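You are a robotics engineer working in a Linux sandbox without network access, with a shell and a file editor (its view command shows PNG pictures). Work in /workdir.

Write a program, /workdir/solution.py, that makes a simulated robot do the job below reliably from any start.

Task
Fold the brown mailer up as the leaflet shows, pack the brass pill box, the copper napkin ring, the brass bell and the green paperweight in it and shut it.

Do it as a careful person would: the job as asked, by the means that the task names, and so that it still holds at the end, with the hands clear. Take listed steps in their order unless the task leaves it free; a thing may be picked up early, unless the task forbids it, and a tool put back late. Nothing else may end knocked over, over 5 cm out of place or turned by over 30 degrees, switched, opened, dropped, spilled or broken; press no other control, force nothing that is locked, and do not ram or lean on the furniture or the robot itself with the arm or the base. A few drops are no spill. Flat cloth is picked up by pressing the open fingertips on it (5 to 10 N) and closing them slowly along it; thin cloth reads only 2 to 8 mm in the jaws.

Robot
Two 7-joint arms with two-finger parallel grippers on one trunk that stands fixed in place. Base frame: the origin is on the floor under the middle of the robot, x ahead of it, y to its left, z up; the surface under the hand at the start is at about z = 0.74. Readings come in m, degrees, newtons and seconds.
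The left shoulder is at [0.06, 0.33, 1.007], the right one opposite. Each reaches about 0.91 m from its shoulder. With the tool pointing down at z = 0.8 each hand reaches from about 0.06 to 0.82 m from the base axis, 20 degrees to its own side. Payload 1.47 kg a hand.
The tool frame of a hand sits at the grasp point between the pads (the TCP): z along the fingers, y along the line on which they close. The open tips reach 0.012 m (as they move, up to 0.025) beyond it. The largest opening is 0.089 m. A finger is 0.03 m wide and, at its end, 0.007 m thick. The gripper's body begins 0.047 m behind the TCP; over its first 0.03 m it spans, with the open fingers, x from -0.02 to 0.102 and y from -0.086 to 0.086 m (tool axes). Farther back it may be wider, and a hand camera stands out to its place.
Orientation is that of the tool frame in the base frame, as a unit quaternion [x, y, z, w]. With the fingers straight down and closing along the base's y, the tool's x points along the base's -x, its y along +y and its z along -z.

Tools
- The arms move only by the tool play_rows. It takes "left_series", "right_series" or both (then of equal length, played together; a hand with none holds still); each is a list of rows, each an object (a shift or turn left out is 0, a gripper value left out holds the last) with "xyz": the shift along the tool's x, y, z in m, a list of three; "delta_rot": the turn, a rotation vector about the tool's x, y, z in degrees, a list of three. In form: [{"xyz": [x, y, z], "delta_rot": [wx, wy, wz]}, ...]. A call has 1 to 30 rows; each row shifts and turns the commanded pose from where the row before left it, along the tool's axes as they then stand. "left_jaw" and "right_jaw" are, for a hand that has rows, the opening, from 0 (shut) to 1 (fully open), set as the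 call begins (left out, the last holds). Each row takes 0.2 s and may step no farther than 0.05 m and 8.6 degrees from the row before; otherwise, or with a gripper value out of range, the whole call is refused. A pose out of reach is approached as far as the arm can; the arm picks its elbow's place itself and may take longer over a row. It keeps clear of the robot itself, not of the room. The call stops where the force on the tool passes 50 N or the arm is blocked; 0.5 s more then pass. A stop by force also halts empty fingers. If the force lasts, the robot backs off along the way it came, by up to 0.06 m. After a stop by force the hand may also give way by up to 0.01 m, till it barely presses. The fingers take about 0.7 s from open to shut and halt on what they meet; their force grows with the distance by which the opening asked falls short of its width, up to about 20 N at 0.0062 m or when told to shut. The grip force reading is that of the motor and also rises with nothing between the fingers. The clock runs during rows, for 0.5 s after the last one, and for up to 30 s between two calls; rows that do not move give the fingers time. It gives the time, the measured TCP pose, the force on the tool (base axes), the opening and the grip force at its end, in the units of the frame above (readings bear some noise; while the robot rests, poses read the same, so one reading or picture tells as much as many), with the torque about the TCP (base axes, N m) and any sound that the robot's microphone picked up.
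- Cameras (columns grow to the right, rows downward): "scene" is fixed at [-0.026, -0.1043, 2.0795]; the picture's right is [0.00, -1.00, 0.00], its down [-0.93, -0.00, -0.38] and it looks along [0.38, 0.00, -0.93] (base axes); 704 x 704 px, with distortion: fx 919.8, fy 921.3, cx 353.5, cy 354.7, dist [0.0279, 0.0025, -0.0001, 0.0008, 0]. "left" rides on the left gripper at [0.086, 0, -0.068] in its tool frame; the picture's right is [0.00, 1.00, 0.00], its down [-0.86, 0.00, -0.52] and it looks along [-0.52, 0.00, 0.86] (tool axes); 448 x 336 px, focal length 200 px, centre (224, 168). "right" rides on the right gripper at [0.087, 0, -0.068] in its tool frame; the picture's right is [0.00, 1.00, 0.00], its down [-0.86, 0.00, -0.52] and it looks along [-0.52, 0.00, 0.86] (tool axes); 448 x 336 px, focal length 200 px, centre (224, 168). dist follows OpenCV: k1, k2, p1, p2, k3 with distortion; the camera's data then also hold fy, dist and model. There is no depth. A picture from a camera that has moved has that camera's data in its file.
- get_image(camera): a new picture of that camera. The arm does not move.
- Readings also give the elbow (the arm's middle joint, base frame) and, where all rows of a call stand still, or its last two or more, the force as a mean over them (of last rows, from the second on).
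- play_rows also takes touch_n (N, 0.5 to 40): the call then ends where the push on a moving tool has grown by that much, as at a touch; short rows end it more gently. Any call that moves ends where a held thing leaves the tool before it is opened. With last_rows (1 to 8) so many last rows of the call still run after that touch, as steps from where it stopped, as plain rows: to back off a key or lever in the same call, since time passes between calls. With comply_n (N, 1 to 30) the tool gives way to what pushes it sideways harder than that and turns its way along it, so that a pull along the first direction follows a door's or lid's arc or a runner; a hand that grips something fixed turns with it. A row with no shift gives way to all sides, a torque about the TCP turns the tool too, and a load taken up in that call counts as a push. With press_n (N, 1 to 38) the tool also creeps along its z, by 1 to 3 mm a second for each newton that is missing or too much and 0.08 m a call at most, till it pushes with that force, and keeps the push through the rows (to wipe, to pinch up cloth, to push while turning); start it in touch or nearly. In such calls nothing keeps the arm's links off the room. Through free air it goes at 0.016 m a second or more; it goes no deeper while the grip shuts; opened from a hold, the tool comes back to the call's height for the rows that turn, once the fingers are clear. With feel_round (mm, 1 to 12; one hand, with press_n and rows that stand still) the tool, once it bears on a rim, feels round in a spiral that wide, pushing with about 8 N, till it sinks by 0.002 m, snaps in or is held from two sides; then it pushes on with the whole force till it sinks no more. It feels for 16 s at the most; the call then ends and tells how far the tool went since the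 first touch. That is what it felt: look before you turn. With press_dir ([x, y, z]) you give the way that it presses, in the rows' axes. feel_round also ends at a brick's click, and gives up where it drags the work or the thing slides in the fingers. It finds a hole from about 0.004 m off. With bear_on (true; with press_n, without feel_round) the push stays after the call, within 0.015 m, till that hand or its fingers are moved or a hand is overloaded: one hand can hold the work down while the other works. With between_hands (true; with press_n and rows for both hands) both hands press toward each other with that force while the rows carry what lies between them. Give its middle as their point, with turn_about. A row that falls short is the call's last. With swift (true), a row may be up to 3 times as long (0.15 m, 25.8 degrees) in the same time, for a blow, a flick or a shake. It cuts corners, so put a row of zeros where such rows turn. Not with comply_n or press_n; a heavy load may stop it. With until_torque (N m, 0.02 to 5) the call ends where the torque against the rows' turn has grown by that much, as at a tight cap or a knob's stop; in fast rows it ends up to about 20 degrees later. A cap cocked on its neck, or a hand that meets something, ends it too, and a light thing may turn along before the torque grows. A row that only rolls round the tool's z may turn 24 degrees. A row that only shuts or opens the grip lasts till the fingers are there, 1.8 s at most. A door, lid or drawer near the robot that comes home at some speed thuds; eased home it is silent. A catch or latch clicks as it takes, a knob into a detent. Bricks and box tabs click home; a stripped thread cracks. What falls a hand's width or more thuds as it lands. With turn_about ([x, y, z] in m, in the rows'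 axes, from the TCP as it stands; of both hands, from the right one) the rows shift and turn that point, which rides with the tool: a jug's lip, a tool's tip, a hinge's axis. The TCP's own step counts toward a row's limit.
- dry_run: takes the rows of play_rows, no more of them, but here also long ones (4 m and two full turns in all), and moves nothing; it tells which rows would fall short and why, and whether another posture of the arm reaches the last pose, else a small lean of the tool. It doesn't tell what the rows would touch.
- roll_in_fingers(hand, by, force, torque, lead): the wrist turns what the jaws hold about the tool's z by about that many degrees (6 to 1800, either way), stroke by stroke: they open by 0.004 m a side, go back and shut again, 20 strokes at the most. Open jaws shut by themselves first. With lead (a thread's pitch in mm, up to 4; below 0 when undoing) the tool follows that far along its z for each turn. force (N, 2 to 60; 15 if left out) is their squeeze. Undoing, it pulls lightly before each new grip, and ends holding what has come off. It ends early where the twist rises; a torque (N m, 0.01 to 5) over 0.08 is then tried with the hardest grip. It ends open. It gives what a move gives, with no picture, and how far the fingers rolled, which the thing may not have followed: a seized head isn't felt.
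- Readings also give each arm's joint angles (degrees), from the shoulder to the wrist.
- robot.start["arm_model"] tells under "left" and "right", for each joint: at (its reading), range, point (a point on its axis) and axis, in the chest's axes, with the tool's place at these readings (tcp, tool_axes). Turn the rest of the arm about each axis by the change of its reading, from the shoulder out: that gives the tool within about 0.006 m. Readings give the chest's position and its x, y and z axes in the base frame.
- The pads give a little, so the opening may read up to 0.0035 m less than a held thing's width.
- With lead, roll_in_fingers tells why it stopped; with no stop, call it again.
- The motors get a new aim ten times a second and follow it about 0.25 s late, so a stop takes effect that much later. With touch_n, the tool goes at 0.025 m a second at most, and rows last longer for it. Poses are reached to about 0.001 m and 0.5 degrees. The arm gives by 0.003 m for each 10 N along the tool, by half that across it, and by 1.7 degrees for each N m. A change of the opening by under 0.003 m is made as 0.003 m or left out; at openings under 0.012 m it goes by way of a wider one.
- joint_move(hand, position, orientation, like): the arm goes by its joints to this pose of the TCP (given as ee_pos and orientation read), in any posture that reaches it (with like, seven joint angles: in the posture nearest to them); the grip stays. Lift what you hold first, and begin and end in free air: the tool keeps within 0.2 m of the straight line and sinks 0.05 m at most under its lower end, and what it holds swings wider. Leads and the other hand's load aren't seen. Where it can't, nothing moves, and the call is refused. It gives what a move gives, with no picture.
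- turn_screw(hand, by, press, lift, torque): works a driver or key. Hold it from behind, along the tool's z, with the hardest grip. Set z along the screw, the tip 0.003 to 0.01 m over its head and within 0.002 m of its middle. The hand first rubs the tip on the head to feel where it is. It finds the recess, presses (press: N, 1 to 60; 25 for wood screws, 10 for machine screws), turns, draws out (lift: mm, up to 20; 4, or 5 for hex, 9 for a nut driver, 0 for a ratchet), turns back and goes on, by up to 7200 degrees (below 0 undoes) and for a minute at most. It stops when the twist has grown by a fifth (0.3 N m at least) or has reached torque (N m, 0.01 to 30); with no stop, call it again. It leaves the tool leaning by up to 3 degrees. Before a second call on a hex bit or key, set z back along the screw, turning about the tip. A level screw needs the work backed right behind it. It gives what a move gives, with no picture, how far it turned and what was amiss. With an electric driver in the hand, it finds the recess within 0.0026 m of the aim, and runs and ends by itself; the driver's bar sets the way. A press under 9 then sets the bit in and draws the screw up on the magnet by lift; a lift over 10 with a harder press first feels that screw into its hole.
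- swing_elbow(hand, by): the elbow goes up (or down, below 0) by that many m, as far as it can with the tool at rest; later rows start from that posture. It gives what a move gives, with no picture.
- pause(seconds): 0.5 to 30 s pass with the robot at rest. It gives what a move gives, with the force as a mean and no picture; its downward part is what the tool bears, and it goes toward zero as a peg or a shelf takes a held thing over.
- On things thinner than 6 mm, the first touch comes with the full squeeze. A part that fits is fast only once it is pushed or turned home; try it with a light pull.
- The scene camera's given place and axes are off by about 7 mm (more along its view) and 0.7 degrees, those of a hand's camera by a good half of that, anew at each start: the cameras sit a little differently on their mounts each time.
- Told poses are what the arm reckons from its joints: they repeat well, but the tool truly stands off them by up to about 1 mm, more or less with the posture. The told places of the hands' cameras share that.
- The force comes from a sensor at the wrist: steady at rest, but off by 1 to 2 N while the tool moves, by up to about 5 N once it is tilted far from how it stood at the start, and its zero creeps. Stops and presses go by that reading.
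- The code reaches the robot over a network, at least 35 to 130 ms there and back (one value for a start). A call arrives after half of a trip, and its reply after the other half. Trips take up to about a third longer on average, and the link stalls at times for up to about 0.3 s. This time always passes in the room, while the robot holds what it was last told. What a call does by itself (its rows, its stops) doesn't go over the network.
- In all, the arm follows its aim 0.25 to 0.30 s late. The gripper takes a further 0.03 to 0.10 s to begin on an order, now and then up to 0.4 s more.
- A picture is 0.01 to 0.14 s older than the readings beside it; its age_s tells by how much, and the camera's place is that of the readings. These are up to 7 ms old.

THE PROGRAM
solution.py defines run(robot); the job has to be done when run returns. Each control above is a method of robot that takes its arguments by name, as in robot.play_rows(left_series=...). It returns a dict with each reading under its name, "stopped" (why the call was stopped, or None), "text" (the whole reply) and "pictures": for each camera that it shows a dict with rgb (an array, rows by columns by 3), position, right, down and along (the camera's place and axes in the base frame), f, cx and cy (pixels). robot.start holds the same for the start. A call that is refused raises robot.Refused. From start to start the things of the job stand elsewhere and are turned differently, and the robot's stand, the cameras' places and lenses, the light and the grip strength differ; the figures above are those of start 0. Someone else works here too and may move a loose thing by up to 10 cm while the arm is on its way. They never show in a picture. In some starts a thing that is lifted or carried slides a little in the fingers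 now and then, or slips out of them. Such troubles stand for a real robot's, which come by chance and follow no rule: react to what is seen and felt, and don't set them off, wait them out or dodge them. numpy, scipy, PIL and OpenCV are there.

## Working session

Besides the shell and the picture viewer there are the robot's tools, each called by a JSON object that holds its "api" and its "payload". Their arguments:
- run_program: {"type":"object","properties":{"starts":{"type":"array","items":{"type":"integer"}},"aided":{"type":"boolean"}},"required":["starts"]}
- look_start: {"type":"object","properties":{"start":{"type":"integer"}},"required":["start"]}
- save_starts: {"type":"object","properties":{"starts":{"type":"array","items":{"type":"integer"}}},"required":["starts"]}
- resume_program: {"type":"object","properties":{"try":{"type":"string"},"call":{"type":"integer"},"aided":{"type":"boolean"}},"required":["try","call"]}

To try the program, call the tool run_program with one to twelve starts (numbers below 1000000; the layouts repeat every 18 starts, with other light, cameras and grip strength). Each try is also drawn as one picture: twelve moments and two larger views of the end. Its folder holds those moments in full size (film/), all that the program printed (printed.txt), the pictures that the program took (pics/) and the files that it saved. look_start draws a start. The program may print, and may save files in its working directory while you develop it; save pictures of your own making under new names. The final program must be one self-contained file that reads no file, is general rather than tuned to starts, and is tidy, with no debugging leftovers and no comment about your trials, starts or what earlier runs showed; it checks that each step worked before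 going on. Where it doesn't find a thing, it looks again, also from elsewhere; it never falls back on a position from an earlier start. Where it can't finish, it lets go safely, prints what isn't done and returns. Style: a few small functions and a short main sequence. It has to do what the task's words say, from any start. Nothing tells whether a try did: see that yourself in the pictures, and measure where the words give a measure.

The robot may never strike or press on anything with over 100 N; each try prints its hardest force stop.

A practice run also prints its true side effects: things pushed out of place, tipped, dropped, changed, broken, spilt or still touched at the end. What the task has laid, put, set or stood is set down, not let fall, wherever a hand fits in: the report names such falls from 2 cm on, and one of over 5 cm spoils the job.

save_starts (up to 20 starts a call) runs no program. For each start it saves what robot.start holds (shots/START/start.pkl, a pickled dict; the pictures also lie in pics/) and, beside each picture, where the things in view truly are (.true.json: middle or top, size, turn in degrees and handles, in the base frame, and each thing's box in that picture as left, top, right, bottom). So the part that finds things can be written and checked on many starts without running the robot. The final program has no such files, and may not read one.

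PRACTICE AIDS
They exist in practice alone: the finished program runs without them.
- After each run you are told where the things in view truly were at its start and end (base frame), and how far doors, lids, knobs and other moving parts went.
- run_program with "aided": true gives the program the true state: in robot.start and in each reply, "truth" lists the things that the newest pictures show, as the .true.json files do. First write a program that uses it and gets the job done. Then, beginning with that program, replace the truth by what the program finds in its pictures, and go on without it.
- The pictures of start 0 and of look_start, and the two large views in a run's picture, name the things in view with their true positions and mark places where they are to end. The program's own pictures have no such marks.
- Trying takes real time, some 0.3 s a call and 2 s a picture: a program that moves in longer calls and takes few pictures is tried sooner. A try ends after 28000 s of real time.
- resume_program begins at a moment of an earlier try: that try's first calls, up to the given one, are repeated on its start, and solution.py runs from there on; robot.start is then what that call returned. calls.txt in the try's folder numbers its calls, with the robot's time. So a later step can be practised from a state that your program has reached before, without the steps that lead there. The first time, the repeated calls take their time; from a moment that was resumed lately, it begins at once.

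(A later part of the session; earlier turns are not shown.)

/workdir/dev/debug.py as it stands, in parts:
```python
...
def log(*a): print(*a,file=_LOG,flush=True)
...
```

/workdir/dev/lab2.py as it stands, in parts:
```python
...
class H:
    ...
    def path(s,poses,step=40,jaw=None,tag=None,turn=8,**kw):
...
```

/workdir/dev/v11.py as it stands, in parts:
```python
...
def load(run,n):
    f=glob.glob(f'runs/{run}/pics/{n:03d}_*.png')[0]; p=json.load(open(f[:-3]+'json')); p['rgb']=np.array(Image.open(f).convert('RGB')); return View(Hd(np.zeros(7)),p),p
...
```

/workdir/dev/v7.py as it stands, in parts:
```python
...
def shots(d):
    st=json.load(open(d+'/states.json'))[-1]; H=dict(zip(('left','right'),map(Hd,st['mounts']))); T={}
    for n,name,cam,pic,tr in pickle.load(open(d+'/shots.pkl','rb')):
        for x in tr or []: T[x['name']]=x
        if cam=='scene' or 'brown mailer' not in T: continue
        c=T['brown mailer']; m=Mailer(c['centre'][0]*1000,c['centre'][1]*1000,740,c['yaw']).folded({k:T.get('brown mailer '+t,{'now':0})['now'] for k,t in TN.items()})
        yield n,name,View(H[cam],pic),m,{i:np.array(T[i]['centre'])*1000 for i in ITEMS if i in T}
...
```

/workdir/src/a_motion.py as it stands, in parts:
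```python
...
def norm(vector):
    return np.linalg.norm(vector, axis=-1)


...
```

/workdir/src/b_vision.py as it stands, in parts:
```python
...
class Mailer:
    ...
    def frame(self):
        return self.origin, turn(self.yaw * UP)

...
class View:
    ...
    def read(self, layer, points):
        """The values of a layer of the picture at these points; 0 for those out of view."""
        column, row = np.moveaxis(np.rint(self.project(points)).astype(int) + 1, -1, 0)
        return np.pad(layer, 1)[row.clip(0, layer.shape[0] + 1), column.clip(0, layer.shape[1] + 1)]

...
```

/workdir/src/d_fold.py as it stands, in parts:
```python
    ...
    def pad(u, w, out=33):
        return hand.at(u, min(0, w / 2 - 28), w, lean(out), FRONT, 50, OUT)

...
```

```bash
cd /workdir && cat src/d_fold.py; cat dev/debug.py; cat dev/build.py
```

```text
# --------------------------------------------------------------------------------------- folding

def pin(hand, u, v, force, axis=lean(20)):
    """Hold the card down on the table with the shut fingertips."""
    hand.move(*[hand.at(u, v, w, axis) for w in (90, 40, 22)], jaw=0)
    hand.move(hand.at(u, v, 0, axis), touch=8)
    hand.bear(*[force] * 5)


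def unpin(hand):
    hand.move(raised(hand.measured(), 3), raised(hand.measured(), 90))


def on_wing(hand, lid, depth=31):
    """The grip on the bent wing, with the lid and the back wall raised together by an angle."""
    along, wing = np.array([0, cos(lid), sin(lid)]), max(0, 48 - 0.5 * lid)
    way = cos(wing) * OUT + sin(wing) * np.cross(OUT, along)
    return hand.at(*((82, 59, 1.5) + 129 * along + depth * way), way + along / 5, -along, CARD)


def on_front(hand, fold, depth=30, tilt=0, camera=OUT):
    """The grip on the front wall at a fold angle, with the floor tilted up about its back crease."""
    v = 59 - 118 * cos(tilt) - depth * cos(fold + tilt)
    w = 1.5 + 118 * sin(tilt) + depth * sin(fold + tilt)
    return hand.at(35, v, w, (0.35 * (camera is OUT), -cos(fold + tilt), sin(fold + tilt)), camera, CARD)


def grab_front(hand, depth=30):
    hand.jump(on_front(hand, 87, 130))
    hand.move(on_front(hand, 87, 80), on_front(hand, 87, depth), jaw=64, step=15)
    hand.pinch("front wall")


def drop_front(hand, depth=30):
    hand.move(on_front(hand, 87, depth), step=10)
    hand.jaw(64)
    hand.move(on_front(hand, 87, 130))


def slide_to(cell, place):
    """Draw the mailer to a place by the top of its front wall, above the wares."""
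    hand = cell.left if cell.mailer.origin[1] + place[1] > 0 else cell.right
    cell.other(hand).stand_by(90)
    grab_front(hand, 43)
    cell.mailer = Mailer(*place, -90).folded(cell.mailer.folds)
    drop_front(hand, 43)
    cell.locate(cell.mailer)


def bring_back(cell):
    """Move the mailer to the working place if it is not there."""
    if cell.mailer.folds["front"] < 30:
        square_up(cell)
    elif norm(cell.mailer.origin - cell.bench) > 35 or abs(wrap(cell.mailer.yaw + 90)) > 8:
        slide_to(cell, cell.bench)


def pry_wing(cell):
    """Bend the left wing up by its edge, to have something to lift the lid by."""
    def edge(reach, angle=0, height=0):
        return cell.left.at(82 + reach * cos(angle), 188, reach * sin(angle) + height, lean(4), BACK, 70, OUT)

    cell.left.jump(edge(56, height=100))
    pin(cell.right, 40, 186, 28)
    cell.left.move(edge(56, height=25), edge(56, height=8), edge(55, height=-1.5), edge(48.5, height=-1.5), jaw=70)
    cell.left.move(edge(42.5, height=-1.5), step=4)
    cell.left.move(*[edge(np.interp(angle, (0, 16, 34, 60), (42.5, 41.5, 42, 44.5)), angle)
                     for angle in range(6, 71, 4)])
    cell.left.move(edge(57, 66), edge(68, height=70), step=20)
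    unpin(cell.right)


def raise_walls(cell):
    """Crease the back wall by swinging the lid over, then the front wall, which that tips off the table."""
    left, right = cell.hands
    on_wall = partial(on_front, right, camera=IN)
    rest = cell.mailer.folds["back"] + cell.mailer.folds["lid"] / 2
    left.jump(on_wing(left, rest, 130))
    right.jump(right.at(80, -45, 120, lean(55, -20)))
    pin(right, 79, -48, 28, lean(55, -20))
    left.move(on_wing(left, rest, 70), on_wing(left, rest), jaw=54)
    left.pinch("wing")
    left.move(*[on_wing(left, lid) for lid in range(8, 137, 8) if lid > rest])
    cell.peek()
    left.move(*[on_wing(left, lid) for lid in range(128, 63, -8)])
    unpin(right)
    right.jump(on_wall(0, 130, 54))
    left.move(*[on_wing(left, lid) for lid in range(58, 0, -8)])
    cell.peek()
    right.move(on_wall(0, 30, 54), jaw=WIDEST, step=15)
    right.pinch("front wall")
    left.jaw(24)
    left.move(on_wing(left, 0, 130))
    right.move(*[on_wall(88 - 1.6 * tilt, 30, tilt) for tilt in range(50, -1, -5)])
    right.move(*[on_wall(fold) for fold in (*range(96, 137, 8), *range(128, 79, -8))])
    cell.bench = np.array([max(cell.bench[0], 500), 0, cell.bench[2]])
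    cell.mailer = Mailer(*cell.bench, -90).folded(cell.mailer.folds)
    right.move(on_wall(80), step=15)
    right.jaw(40)
    right.move(on_wall(80, 130))


def fold_ears(hand):
    """Sweep the two ears of the hand's side in over the floor."""
    finger = partial(hand.at, axis=lean(42), camera=FRONT)
    hand.jump(finger(190, -105, 110))
    pin(hand.cell.other(hand), 30, 0, 20, lean(15))
    sweep = [(128, 105, 10), (125, 55, 16), (109, 42, 28), (95, 38, 30), (82, 28, 30),
             (70, 27, 30), (58, 30, 30), (54, 39, 26), (47, 45, 20)]
    for end in (-1, 1):
        hand.move(finger(165, 105 * end, 40), jaw=0)
        hand.move(*[finger(u, v * end, w) for u, v, w in sweep], step=15)
        hand.move(finger(100, 10 * end, 35), finger(165, 0, 40), step=20)
    hand.move(finger(190, -40, 120))
    unpin(hand.cell.other(hand))


def raise_side(hand):
    """Tip the mailer back to get a finger under the side flap, then crease the side wall."""
    holder = hand.cell.other(hand)

    def pad(u, w, out=33):
        return hand.at(u, min(0, w / 2 - 28), w, lean(out), FRONT, 50, OUT)

    def arc(*stations):
        return [pad(93 + reach * cos(angle), reach * sin(angle), out) for angle, reach, out in stations]

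    hand.jump(pad(250, 100))
    grab_front(holder)
    holder.move(*[raised(on_front(holder, 87), height) for height in (10, 20, 27)])
    hand.move(pad(245, 40), pad(235, 7), pad(203, 7), jaw=50, step=20)
    hand.cell.move({holder: [raised(on_front(holder, 87), -3.5)], hand: [pad(200, 10)]}, step=8)
    hand.move(*arc((15, 102, 33), (30, 95, 33), (50, 88, 30), (70, 80, 20), (90, 78, 8)), step=12)
    hand.move(*arc((70, 85, 20), (50, 95, 30), (35, 110, 35), (30, 135, 35)), pad(225, 110))
    drop_front(holder)


def clamp_ears(hand):
    """Draw the front and back walls upright by stroking their ears together from above."""
    hand.move(*[hand.at(94, 13, w, lean(2, -2), OUT, 88) for w in (110, 80)], jaw=88)
    for opening, w in (88, 63), (76, 59), (64, 55), (52, 51), (42, 48), (30, 44), (30, 39):
        part = (88 - opening) / 58
        u, v = 94 - 5 * part, np.interp(opening, (30, 64, 88), (1, 3, 13))
        hand.move(hand.at(u, v, w, lean(2, -2 - 7 * part), OUT, opening), jaw=opening, step=6)


def press_tabs(hand):
    """Squeeze the double wall so that its tabs meet their slots, and lean on it with the palm until they click."""
    cell, astride = hand.cell, hand.at(90, 25, 25, lean(0, -30), FRONT, 10)
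    for _ in range(3):
        hand.move(*[astride] * 4, jaw=7.3)
        hand.shift(-9 * UP, step=3)
        for force in 15, 25, 33, 38, 42, 45, 47:
            hand.bear(force)
            if "click" in cell.heard:
                hand.move(*[raised(hand.measured(), 2)] * 4, jaw=24)
                hand.move(raised(astride, -11), step=4)
                hand.bear(20, 25, 25)
                return
    raise Trouble("the tabs do not click")


def lock_side(hand):
    """Stand the side wall up, roll its inner wall over the ears and press the tabs home."""
    holder = hand.cell.other(hand)
    upright = hand.cell.mailer.folds["front"] > 78

    def inner_pad(u, w, out=20):
        return hand.at(u, 0, w, lean(out, np.interp(out, (10, 20), (-10, 0))), FRONT, 40, IN)

    hand.jump(inner_pad(225, 110, 25))
    hand.cell.heard = ""
    if upright:
        grab_front(holder)
        holder.shift(-3.5 * UP)
    else:
        clamp_ears(holder)
    if hand.cell.mailer.folds[hand.name + " inner"] > 20:
        stations = [(93 + reach * cos(angle) - 37 * sin(angle), reach * sin(angle) + 37 * cos(angle), 90 - angle)
                    for angle, reach in ((38, 120), (38, 45), (55, 43), (72, 42), (90, 40))]
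    else:
        stations = [(215, 40, 25), *[(99 + 100 * cos(angle), 100 * sin(angle)) for angle in range(30, 91, 10)],
                    (85, 96, 15), (70, 85, 10), (62, 68, 5), (60, 55, 0), (58, 40, 0)]
    hand.move(inner_pad(*stations[0]), jaw=40)
    hand.cell.peek()
    if hand.move(*[inner_pad(*station) for station in stations[1:]], step=10, touch=18):
        raise Trouble("the side wall catches on something")
    if not upright:
        holder.shift(13 * UP)
    hand.cell.peek()
    for v, w, opening, back in (10, 28, 36, -15), (25, 25, 28, -30), (25, 25, 18, -30):
        hand.move(hand.at(96, v, w, lean(0, back), FRONT, opening, OUT), jaw=opening, step=6)
    press_tabs(hand)
    hand.move(*[hand.at(*place, lean(0, -15), FRONT) for place in ((90, 10, 50), (90, 0, 85), (130, -50, 105))])
    hand.move(hand.at(170, -50, 130))
    if upright:
        drop_front(holder)
    else:
        holder.move(raised(holder.aim, 15), holder.at(90, -10, 90), holder.at(150, -40, 120))


def flatten_wing(hand):
    """Push the bent wing back, out of the side wall's way."""
    holder, finger = hand.cell.other(hand), partial(hand.at, axis=lean(20))
    hand.jump(finger(170, -10, 150))
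    grab_front(holder)
    hand.move(finger(150, -10, 125), finger(116, 0, 125), jaw=0, step=10)
    hand.move(finger(116, 90, 125), finger(116, 20, 125), finger(200, 0, 135), step=15)
    drop_front(holder)


# ======== DEBUG
import pickle, json, sys, traceback
np.set_printoptions(precision=1,suppress=True,linewidth=200)
_T={}; _N=[0]; _LOG=open('log.txt','w'); _SHOTS=[]
TN={'front':'front wall','back':'back wall','lid':'lid','tuck':'tuck flap'}
for _s in('left','right'):
    for a,b in (('front ear','front ear'),('back ear','back ear'),('wing','lid wing'),('wall','outer wall'),('top','wall top'),('inner','inner wall')): TN[f'{_s} {a}']=f'{_s} {b}'
AB=lambda n:''.join(x[0] for x in TN[n].split())
def log(*a): print(*a,file=_LOG,flush=True)
_call=Arms.call
def call(s,control,**a):
    _N[0]+=1
    st=[f for f in traceback.extract_stack() if f.name not in('call','play','move','both','jaw','shift','jump','<lambda>','pinch','bear','look','<listcomp>')][-1]
    try: r=_call(s,control,**a)
    except Trouble as e: log(_N[0],st.name,'REFUSED',e); raise
    for x in r.get('truth') or []:
        o=_T.get(x['name'])
        if o and not any(h.loaded for h in s.hands) and st.name not in('put','square_up','raise_walls') and (x['name']=='brown mailer' or 'mailer' not in x['name']) and norm(np.subtract(x['centre'],o['centre']))>.02:
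            log('  MOVED',x['name'],np.array(o['centre'])*1000,'->',np.array(x['centre'])*1000,'tilt',x.get('tilt'),'t',o['clock'],s.reply['clock'])
        if o and x['name']=='leaflet' and norm(np.subtract(x['centre'],o['centre']))>.0015: log('  MOVED leaflet',o['centre'],x['centre'],'t',o['clock'],s.reply['clock'])
        _T[x['name']]=dict(x,clock=s.reply['clock'])
    if control=='get_image':
        _SHOTS.append((_N[0],st.name,a['camera'],r['pictures'][a['camera']],r.get('truth'))); return r
    o,R=s.mailer.frame(); out=[]
    for h in s.hands:
        if h.name+'_series' in a or a.get('hand')==h.name or norm(h.force())>6:
            m=h.measured(); tip=(R.T@(m.p+m.R[:,2]*tip_length(h.opening())-o))*h.mirror
            out.append('%s %s F%s op%.1f/%.0f J%s'%(h.name[0].upper(),tip,(R.T@h.force())*h.mirror,h.opening(),s.reply[h.name+'_grip_force'],np.round(s.reply[h.name+'_joint angles'][2:]).astype(int)))
    log(' ',_N[0],st.name,'jm' if control=='joint_move' else '',re.sub(r' +',' ',' | '.join(out)).replace('[ ','['),(r['stopped'] or '')[:75],r.get('heard') or '','REACH' if 'out of reach' in r['text'] else '')
    return r
Arms.call=call
def true_pose(t):
    return np.array(t['brown mailer']['centre'][:2])*1000,t['brown mailer']['yaw']
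def report(s,est=True):
    m=s.mailer; fresh={n:_T['brown mailer '+t]['now'] for n,t in TN.items() if s.reply['clock']-_T.get('brown mailer '+t,{'clock':-99})['clock']<1.5}
    e=''
    if 'brown mailer' in _T: c,y=true_pose(_T); e='err %s %.1f tilt %s'%((m.frame()[1][:2,:2].T@(m.origin[:2]-c)),wrap(m.yaw-y),_T['brown mailer']['tilt'])
    for side in('left','right'):
        a=[fresh.get(f'{side} {n}',0) for n in('wall','top','inner')]; q=np.cumsum(a)
        if q[2]>250 and not est and not 88<a[1]<92: e+=' %s tab u %.2f w %.2f'%(a,93.2+cos(q)@[58,7,59],1.5+sin(q)@[58,7,59])
    if est: e+=' q%d/%d'%(support(m,s.views),support(m,s.views,12))+(' cov%.3f'%np.any([covered(v,m) for v in s.views],0).mean() if m.folds['left inner'] and not m.folds['left wing'] else '')
    log('  SEE' if est else '  PEEK',m.origin,'%.1f'%m.yaw,e,' '.join('%s=%s%s'%(AB(n),'%.0f/'%m.folds[n] if est else '','%.0f'%fresh[n] if n in fresh else '') for n in TN if (est and m.folds[n]) or abs(fresh.get(n,0))>1.5))
def peek(s):
    if _T and PEEK:
        for c in('left','right','scene'): s.call('get_image',camera=c)
        report(s,False)
Cell.peek=peek
_locate=Cell.locate
def locate(s,*a,**k):
    try: return _locate(s,*a,**k)
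    finally:
        if s.views: report(s)
Cell.locate=locate
_let_go=let_go
def let_go(c):
    log('  TROUBLE',sys.exc_info()[1]); c.peek(); _let_go(c)
def state(c,i):
    return dict(i=i,call=_N[0],mailer=c.mailer.numbers().tolist(),mounts=[h.mount.tolist() for h in c.hands],model=c.reply['arm_model'],wares=[w.tolist() for w in c.wares],packed=c.packed,taken=np.flatnonzero(c.taken).tolist(),bench=None if c.bench is None else c.bench.tolist())
def run(robot):
    c=Cell(robot); first=0; states=[]
    for x in robot.start.get('truth') or []: _T[x['name']]=dict(x,clock=-50)
    if RESUME:
        first=RESUME['i']; _N[0]=RESUME['call']; c.mailer=Mailer(*RESUME['mailer']); c.wares=[np.array(w) for w in RESUME['wares']]; c.bench=np.array(RESUME['bench'])
        c.clearance=np.full(GRID.shape[:2],100.); c.packed=RESUME.get('packed',4-len(c.wares)); c.taken[RESUME.get('taken',[])]=True
        c.reply.setdefault('arm_model',RESUME['model'])
        for h,m in zip(c.hands,RESUME['mounts']): h.mount=np.array(m)
    try:
        for i,(name,step,arg,folds) in list(enumerate(plan(c)))[first:LAST+1]:
            log('==',i,name,'call',_N[0],'t',c.reply['clock']); states.append(state(c,i))
            if 'attempt' in globals():
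                attempt(c,step,arg,folds); continue
            step(arg)
            if folds is not None: c.locate(c.mailer,c.mailer.folded(folds))
        states.append(state(c,i+1)); print('ok up to',i,'t',c.reply['clock'])
    except Trouble as e: print('TROUBLE in',i,name,':',str(e)[:150]); log('TROUBLE',e); c.peek()
    finally:
        json.dump(states,open('states.json','w')); pickle.dump(_SHOTS,open('shots.pkl','wb'))
if WATCH:
    _call2=Arms.call
    def call2(s,control,**a):
        r=_call2(s,control,**a)
        if control!='get_image' and WATCH[0]<s.reply['clock']<WATCH[1]:
            for c in('left','right','scene'): _call2(s,'get_image',camera=c)
        return r
    Arms.call=call2
# usage: build.py LAST [rundir step] ; 'final' -> no debug
import sys,glob,json,os
src=''.join(open(f).read() for f in sorted(glob.glob('/workdir/src/*.py')))
if sys.argv[1]!='final':
    st=None
    if len(sys.argv)>2:
        d=glob.glob(f'/workdir/runs/{sys.argv[2]}*')[0]; st=[s for s in json.load(open(d+'/states.json')) if s['i']==int(sys.argv[3])][0]; print(os.path.basename(d),'call',st['call'])
    src+=f'\nLAST={sys.argv[1]}; PEEK={os.environ.get("PEEK",1)}; WATCH={os.environ.get("WATCH",0)}; RESUME={st}\n'+open('/workdir/dev/debug.py').read()+(open(os.environ['X']).read() if 'X' in os.environ else '')
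else: src=''.join(l for l in src.splitlines(True) if '.peek()' not in l)
open('/workdir/solution.py','w').write(src); compile(src,'s','exec')
```

```bash
cd /workdir && cat dev/v7.py; ls runs | tail -30; cat > /tmp/a.py <<'E'
import pickle,glob,numpy as np,cv2
ims=[]
for d in sorted(glob.glob('/workdir/runs/097*')):
    S=pickle.load(open(d+'/shots.pkl','rb'))
    row=[s[3]['rgb'] for s in S if s[1]=='carry_in']
    print(d,len(row))
    while len(row)<4: row.append(np.zeros_like(ims[0][:336,:448]))
    ims.append(np.hstack(row[:4]))
cv2.imwrite('/tmp/m.png',cv2.cvtColor(np.uint8(np.vstack(ims)),cv2.COLOR_RGB2BGR))
E
python3 /tmp/a.py
```

```text
import glob,json,pickle,sys
src=''.join(open(f).read() for f in sorted(glob.glob('/workdir/src/*.py'))); exec(src)
np.set_printoptions(precision=0,suppress=True,linewidth=200)
class Hd:
    def __init__(s,m): s.mount=np.array(m)
ITEMS=['brass pill box','copper napkin ring','brass bell','green paperweight']
TN={'front':'front wall','back':'back wall','lid':'lid','tuck':'tuck flap'}
for _s in('left','right'):
    for a,b in (('front ear','front ear'),('back ear','back ear'),('wing','lid wing'),('wall','outer wall'),('top','wall top'),('inner','inner wall')): TN[f'{_s} {a}']=f'{_s} {b}'
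def shots(d):
    st=json.load(open(d+'/states.json'))[-1]; H=dict(zip(('left','right'),map(Hd,st['mounts']))); T={}
    for n,name,cam,pic,tr in pickle.load(open(d+'/shots.pkl','rb')):
        for x in tr or []: T[x['name']]=x
        if cam=='scene' or 'brown mailer' not in T: continue
        c=T['brown mailer']; m=Mailer(c['centre'][0]*1000,c['centre'][1]*1000,740,c['yaw']).folded({k:T.get('brown mailer '+t,{'now':0})['now'] for k,t in TN.items()})
        yield n,name,View(H[cam],pic),m,{i:np.array(T[i]['centre'])*1000 for i in ITEMS if i in T}
def wi(view,mailer,w,a,s):
    gaps = ndimage.label(bare(view, mailer, 11))[0]
    solid = (gaps == 0) | (np.bincount(gaps.ravel())[gaps] < 300)
    _, blobs, sizes, _ = cv2.connectedComponentsWithStats(opened(solid, w))
    return [GRID[blobs == blob].mean(0) + mailer.origin[2] * UP for blob, size in enumerate(sizes) if size[4] > a and max(size[2:4]) < s]
if __name__=='__main__':
  P=[(26,220,40),(22,200,40),(22,200,48),(18,180,40)]; tp=[0]*4; fp=[[] for p in P]
  for d in ['runs/093_start12']+sorted(glob.glob('runs/088*')):
    for n,name,v,m,T in shots(d):
        if name=='peek' or len(T)<4 or (d<'runs/09' and n>30 and name=='look_from'): continue
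        for k,p in enumerate(P):
            W=wi(v,m,*p)
            if d>'runs/09' and n in(624,634): print(n,p,[w-T[ITEMS[1]] for w in W])
            for w in W:
                if min(norm((w-t)[:2]) for t in T.values())<30: tp[k]+=1
                else: fp[k].append((d[-4:],n,w[:2].round().tolist()))
  for k,p in enumerate(P): print(p,tp[k],len(fp[k]),fp[k][:14])
094_start18
094_start19
094_start20
094_start21
094_start22
094_start28
094_start33
094_start34
094_start35
095_start33
096_start36
096_start37
096_start38
096_start39
096_start40
096_start41
096_start42
096_start43
096_start44
096_start45
096_start46
096_start47
097_start38
097_start42
097_start47
097_start48
097_start49
098_start48
099_start48
100_start42
/workdir/runs/097_start38 4
/workdir/runs/097_start42 4
/workdir/runs/097_start47 4
/workdir/runs/097_start48 0
/workdir/runs/097_start49 4
```

View /tmp/m.png

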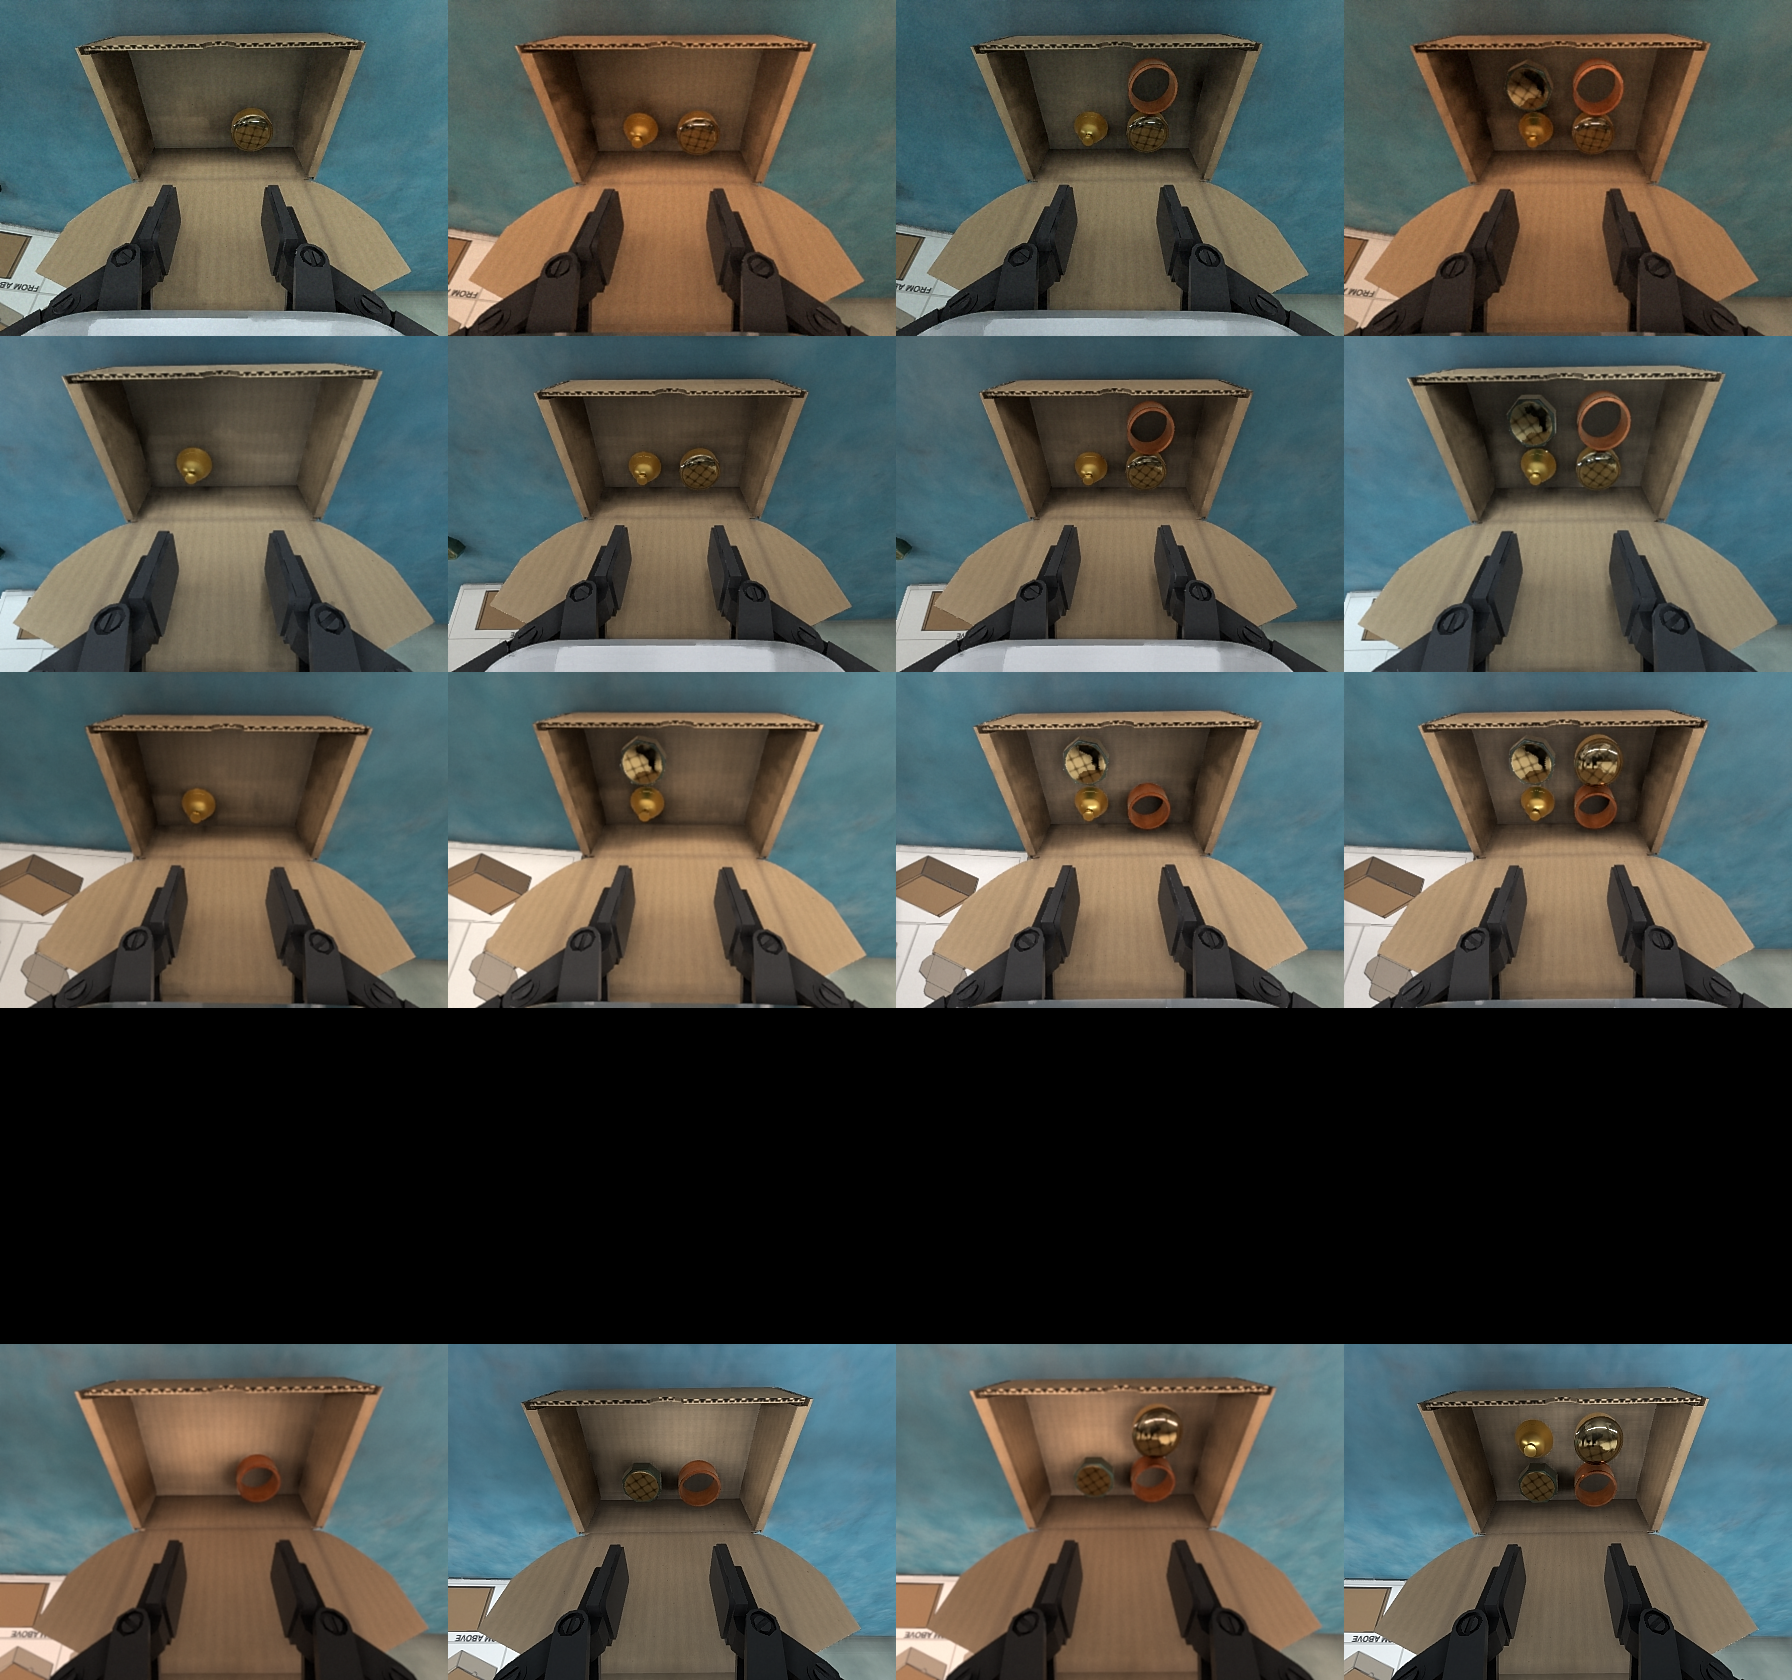

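```bash
cd /workdir && cat > dev/v14.py <<'E'
import sys; sys.path.insert(0,'dev')
from v7 import *
FL = np.moveaxis(np.mgrid[-78:79:2, -54:55:2, 18:19], 0, -1)[:, :, 0]
def odd(view, mailer):
    origin, axes = mailer.frame()
    colours = np.dstack([view.read(layer, origin + FL @ axes.T) + 1 for layer in view.colours])
    light = colours.sum(2)
    tints = colours / light[..., None]
    return colours, norm(tints - np.median(tints, (0,1))), light/np.percentile(light,60)
rows=[]
for d in sorted(glob.glob('runs/097*')):
    a=[];b=[];c=[];e=[]
    for n,name,v,m,T in shots(d):
        if name!='carry_in': continue
        col,t,l=odd(v,m)
        g=ndimage.gaussian_gradient_magnitude(np.log(l),0.8)
        a.append(col.clip(0,255).swapaxes(0,1)); b.append(np.dstack([(t*2000).clip(0,255).T]*3)); c.append(np.dstack([(g*1500).clip(0,255).T]*3))
        e.append(np.dstack([(t>0.04).T*255,(g>0.07).T*255,(l<0.5).T*255]))
    if a: rows.append(np.vstack([np.hstack(x) for x in (a,b,c,e)]))
im=np.vstack([np.hstack(rows[:2]),np.hstack(rows[2:])])
cv2.imwrite('/tmp/m.png',cv2.resize(cv2.cvtColor(np.uint8(im),cv2.COLOR_RGB2BGR),None,fx=2.5,fy=2.5,interpolation=cv2.INTER_NEAREST))
E
python3 dev/v14.py
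```

```text
(no output)
```

View /tmp/m.png

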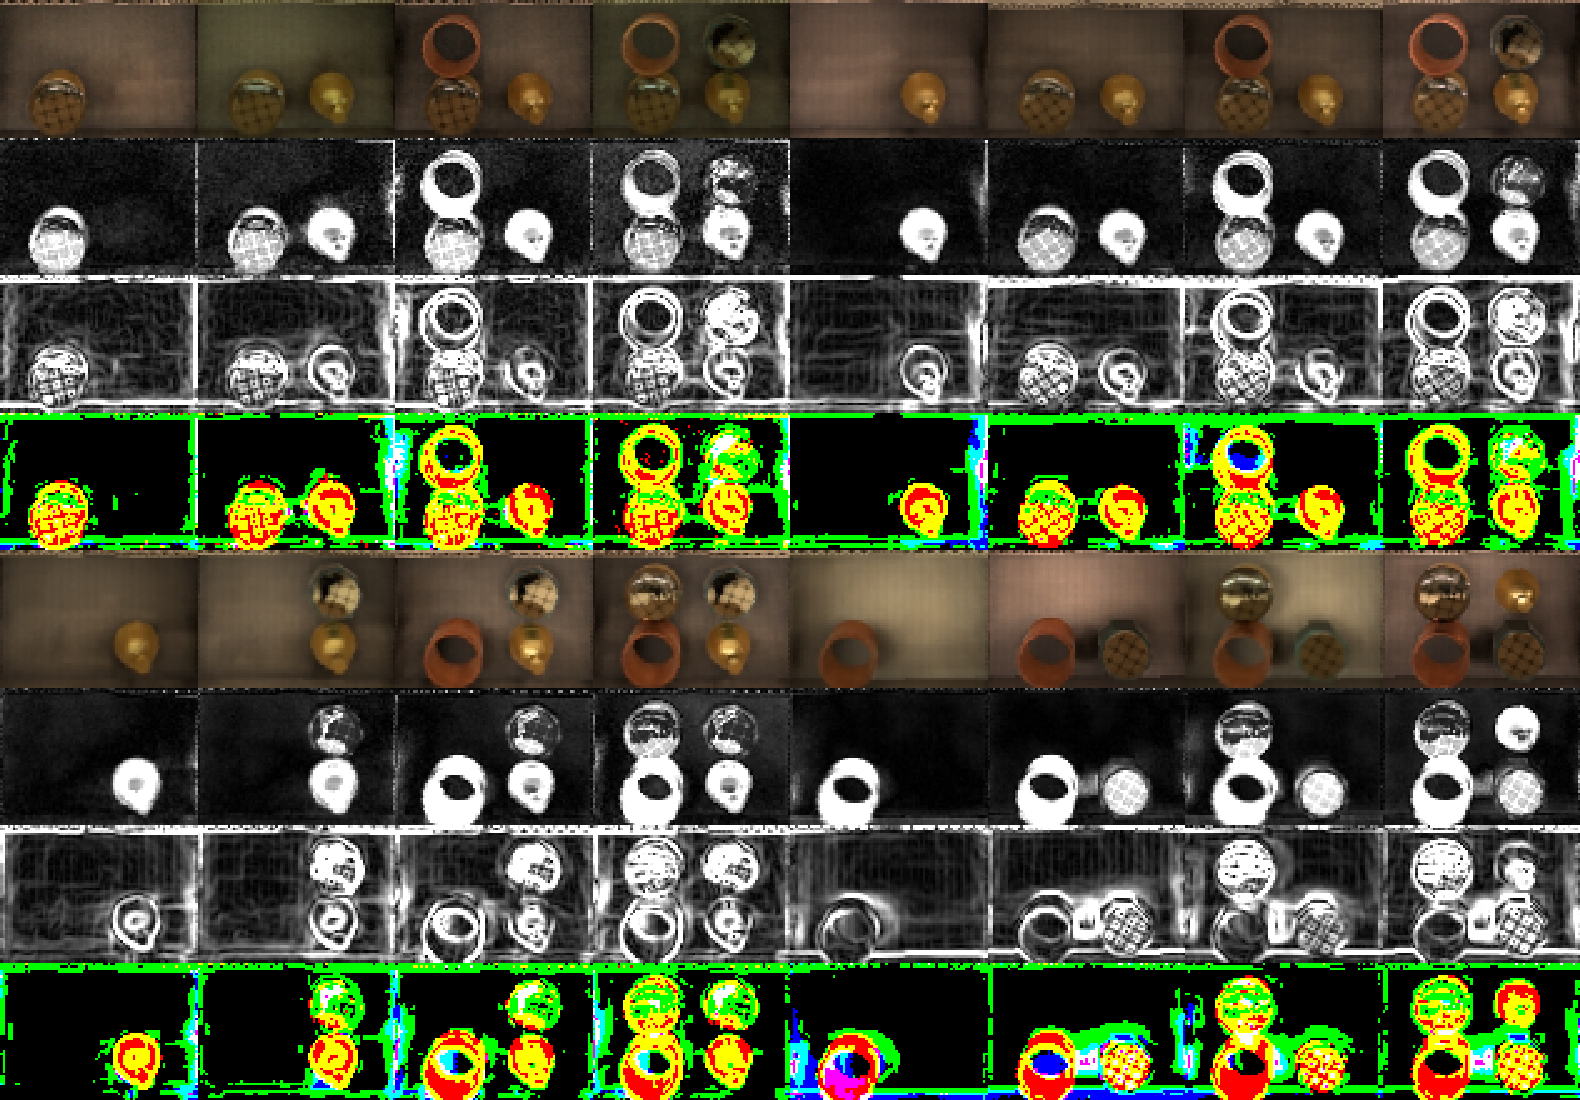

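```bash
cd /workdir && cat > dev/v14.py <<'E'
import sys; sys.path.insert(0,'dev')
from v7 import *
FL = np.moveaxis(np.mgrid[-78:79:2, -48:53:2, 18:19], 0, -1)[:, :, 0]
def peaks(view, mailer,T,G,k=6):
    origin, axes = mailer.frame()
    colours = np.dstack([view.read(layer, origin + FL @ axes.T) + 1 for layer in view.colours])
    tints = colours / colours.sum(2, keepdims=True)
    odd = (norm(tints - np.median(tints, (0,1)))>T) | (abs(ndimage.gaussian_laplace(np.log(colours.sum(2)),1))>G)
    out=[]
    disc=np.float32(cv2.getStructuringElement(cv2.MORPH_ELLIPSE,(21,21))); 
    for _ in range(k):
        s=ndimage.convolve(np.float32(odd),disc/disc.sum(),mode='constant')
        p=FL.reshape(-1,3)[s.argmax()]; out.append((p,s.max())); odd&=norm(FL-p)>25
    return out
D=[]
for d in sorted(sum([glob.glob('runs/%s*'%a) for a in sys.argv[1:]],[])):
    for n,name,v,m,T in shots(d):
        if name not in('carry_in','look_in'): continue
        o,R=m.frame(); W=[R.T@(t-o) for t in T.values()]; W=[w for w in W if abs(w[0])<85 and abs(w[1])<59]
        D.append((d,n,v,m,W))
for T in (0.04,0.05,0.06):
  for G in (0.03,0.04,0.05,0.07):
    lo=[];hi=[];err=[]
    for d,n,v,m,W in D:
        P=peaks(v,m,T,G); lo.append(P[len(W)-1][1]); hi.append(P[len(W)][1]); err+=[min([(p-w)[:2] for w in W],key=norm) for p,_ in P[:len(W)]]
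    print(T,G,'true min %.2f false max %.2f'%(min(lo),max(hi)),np.mean(err,0),np.abs(err).max(0))
E
python3 dev/v14.py 097
```

```text
0.04 0.03 true min 0.75 false max 0.64 [-3.  1.] [19. 14.]
0.04 0.04 true min 0.73 false max 0.56 [-3.  1.] [17. 16.]
0.04 0.05 true min 0.71 false max 0.55 [-3.  1.] [17. 16.]
0.04 0.07 true min 0.66 false max 0.47 [-3.  1.] [15. 16.]
0.05 0.03 true min 0.74 false max 0.64 [-3.  0.] [17. 14.]
0.05 0.04 true min 0.71 false max 0.56 [-3.  0.] [17. 16.]
0.05 0.05 true min 0.68 false max 0.50 [-3.  1.] [13. 16.]
0.05 0.07 true min 0.64 false max 0.44 [-3.  0.] [11. 16.]
0.06 0.03 true min 0.74 false max 0.62 [-3.  0.] [17. 16.]
0.06 0.04 true min 0.70 false max 0.55 [-3.  0.] [17. 16.]
0.06 0.05 true min 0.68 false max 0.50 [-3.  0.] [13. 16.]
0.06 0.07 true min 0.63 false max 0.44 [-3.  1.] [11. 16.]
```

```bash
cd /workdir && cat > dev/v14.py <<'E'
import sys; sys.path.insert(0,'dev')
from v7 import *
FL = np.moveaxis(np.mgrid[-74:75:2, -46:51:2, 18:19], 0, -1)[:, :, 0]
def peaks(view, mailer,T,G,k=6):
    origin, axes = mailer.frame()
    colours = np.dstack([view.read(layer, origin + FL @ axes.T) + 1 for layer in view.colours])
    tints = colours / colours.sum(2, keepdims=True)
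    odd = (norm(tints - np.median(tints, (0,1)))>T) | (abs(ndimage.gaussian_laplace(np.log(colours.sum(2)),1,truncate=6))>G)
    out=[]; o0=odd.copy()
    disc=np.float32(cv2.getStructuringElement(cv2.MORPH_ELLIPSE,(23,23))); 
    for _ in range(k):
        s=ndimage.convolve(np.float32(odd),disc/disc.sum(),mode='constant')
        p=FL.reshape(-1,3)[s.argmax()]; out.append((p,s.max())); odd&=norm(FL-p)>27
    return out,o0
D=[]
for d in sorted(sum([glob.glob('runs/%s*'%a) for a in sys.argv[1:]],[])):
    for n,name,v,m,T in shots(d):
        if name not in('carry_in','look_in'): continue
        o,R=m.frame(); W=[R.T@(t-o) for t in T.values()]; W=[w for w in W if abs(w[0])<85 and abs(w[1])<59]
        D.append((d,n,v,m,W))
for T in (0.04,0.05,0.06):
  for G in (0.04,0.05,0.07,0.09):
    lo=[];hi=[];err=[]
    for d,n,v,m,W in D:
        P,_=peaks(v,m,T,G); lo.append(P[len(W)-1][1]); hi.append(P[len(W)][1]); err+=[min([(p-w)[:2] for w in W],key=norm) for p,_ in P[:len(W)]]
    print(T,G,'true min %.2f false max %.2f'%(min(lo),max(hi)),np.mean(err,0),np.abs(err).max(0))
ims=[]
for d,n,v,m,W in D:
    P,o=peaks(v,m,.05,.05); im=cv2.resize(np.uint8(np.dstack([o.T*160]*3)),None,fx=4,fy=4,interpolation=0)
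    f=lambda p:tuple(np.int32((p[:2]-FL[0,0,:2])*2+2).tolist())
    for p,s in P[:len(W)+1]: cv2.circle(im,f(p),4,(0,0,255),-1); cv2.putText(im,'%.2f'%s,f(p),0,.5,(0,255,255))
    for w in W: cv2.circle(im,f(w),4,(0,255,0),-1)
    ims.append(np.pad(im,((2,2),(2,2),(0,0)),constant_values=255))
ims+=[ims[0]*0]*(-len(ims)%4)
cv2.imwrite('/tmp/m.png',np.vstack([np.hstack(ims[i:i+4]) for i in range(0,len(ims),4)]))
E
python3 dev/v14.py 097
```

```text
0.04 0.04 true min 0.64 false max 0.38 [-1. -3.] [11. 14.]
0.04 0.05 true min 0.66 false max 0.28 [-1. -2.] [ 7. 10.]
0.04 0.07 true min 0.65 false max 0.23 [-1. -2.] [ 6. 11.]
0.04 0.09 true min 0.63 false max 0.15 [-1. -1.] [ 6. 11.]
0.05 0.04 true min 0.70 false max 0.36 [-1. -2.] [11.  9.]
0.05 0.05 true min 0.67 false max 0.28 [-1. -2.] [7. 9.]
0.05 0.07 true min 0.64 false max 0.36 [-2. -1.] [ 5. 16.]
0.05 0.09 true min 0.63 false max 0.32 [-2. -1.] [ 6. 16.]
0.06 0.04 true min 0.69 false max 0.36 [-1. -2.] [7. 9.]
0.06 0.05 true min 0.66 false max 0.35 [-1. -1.] [ 6. 14.]
0.06 0.07 true min 0.63 false max 0.35 [-2. -1.] [ 6. 16.]
0.06 0.09 true min 0.59 false max 0.32 [-2. -1.] [ 6. 16.]
```

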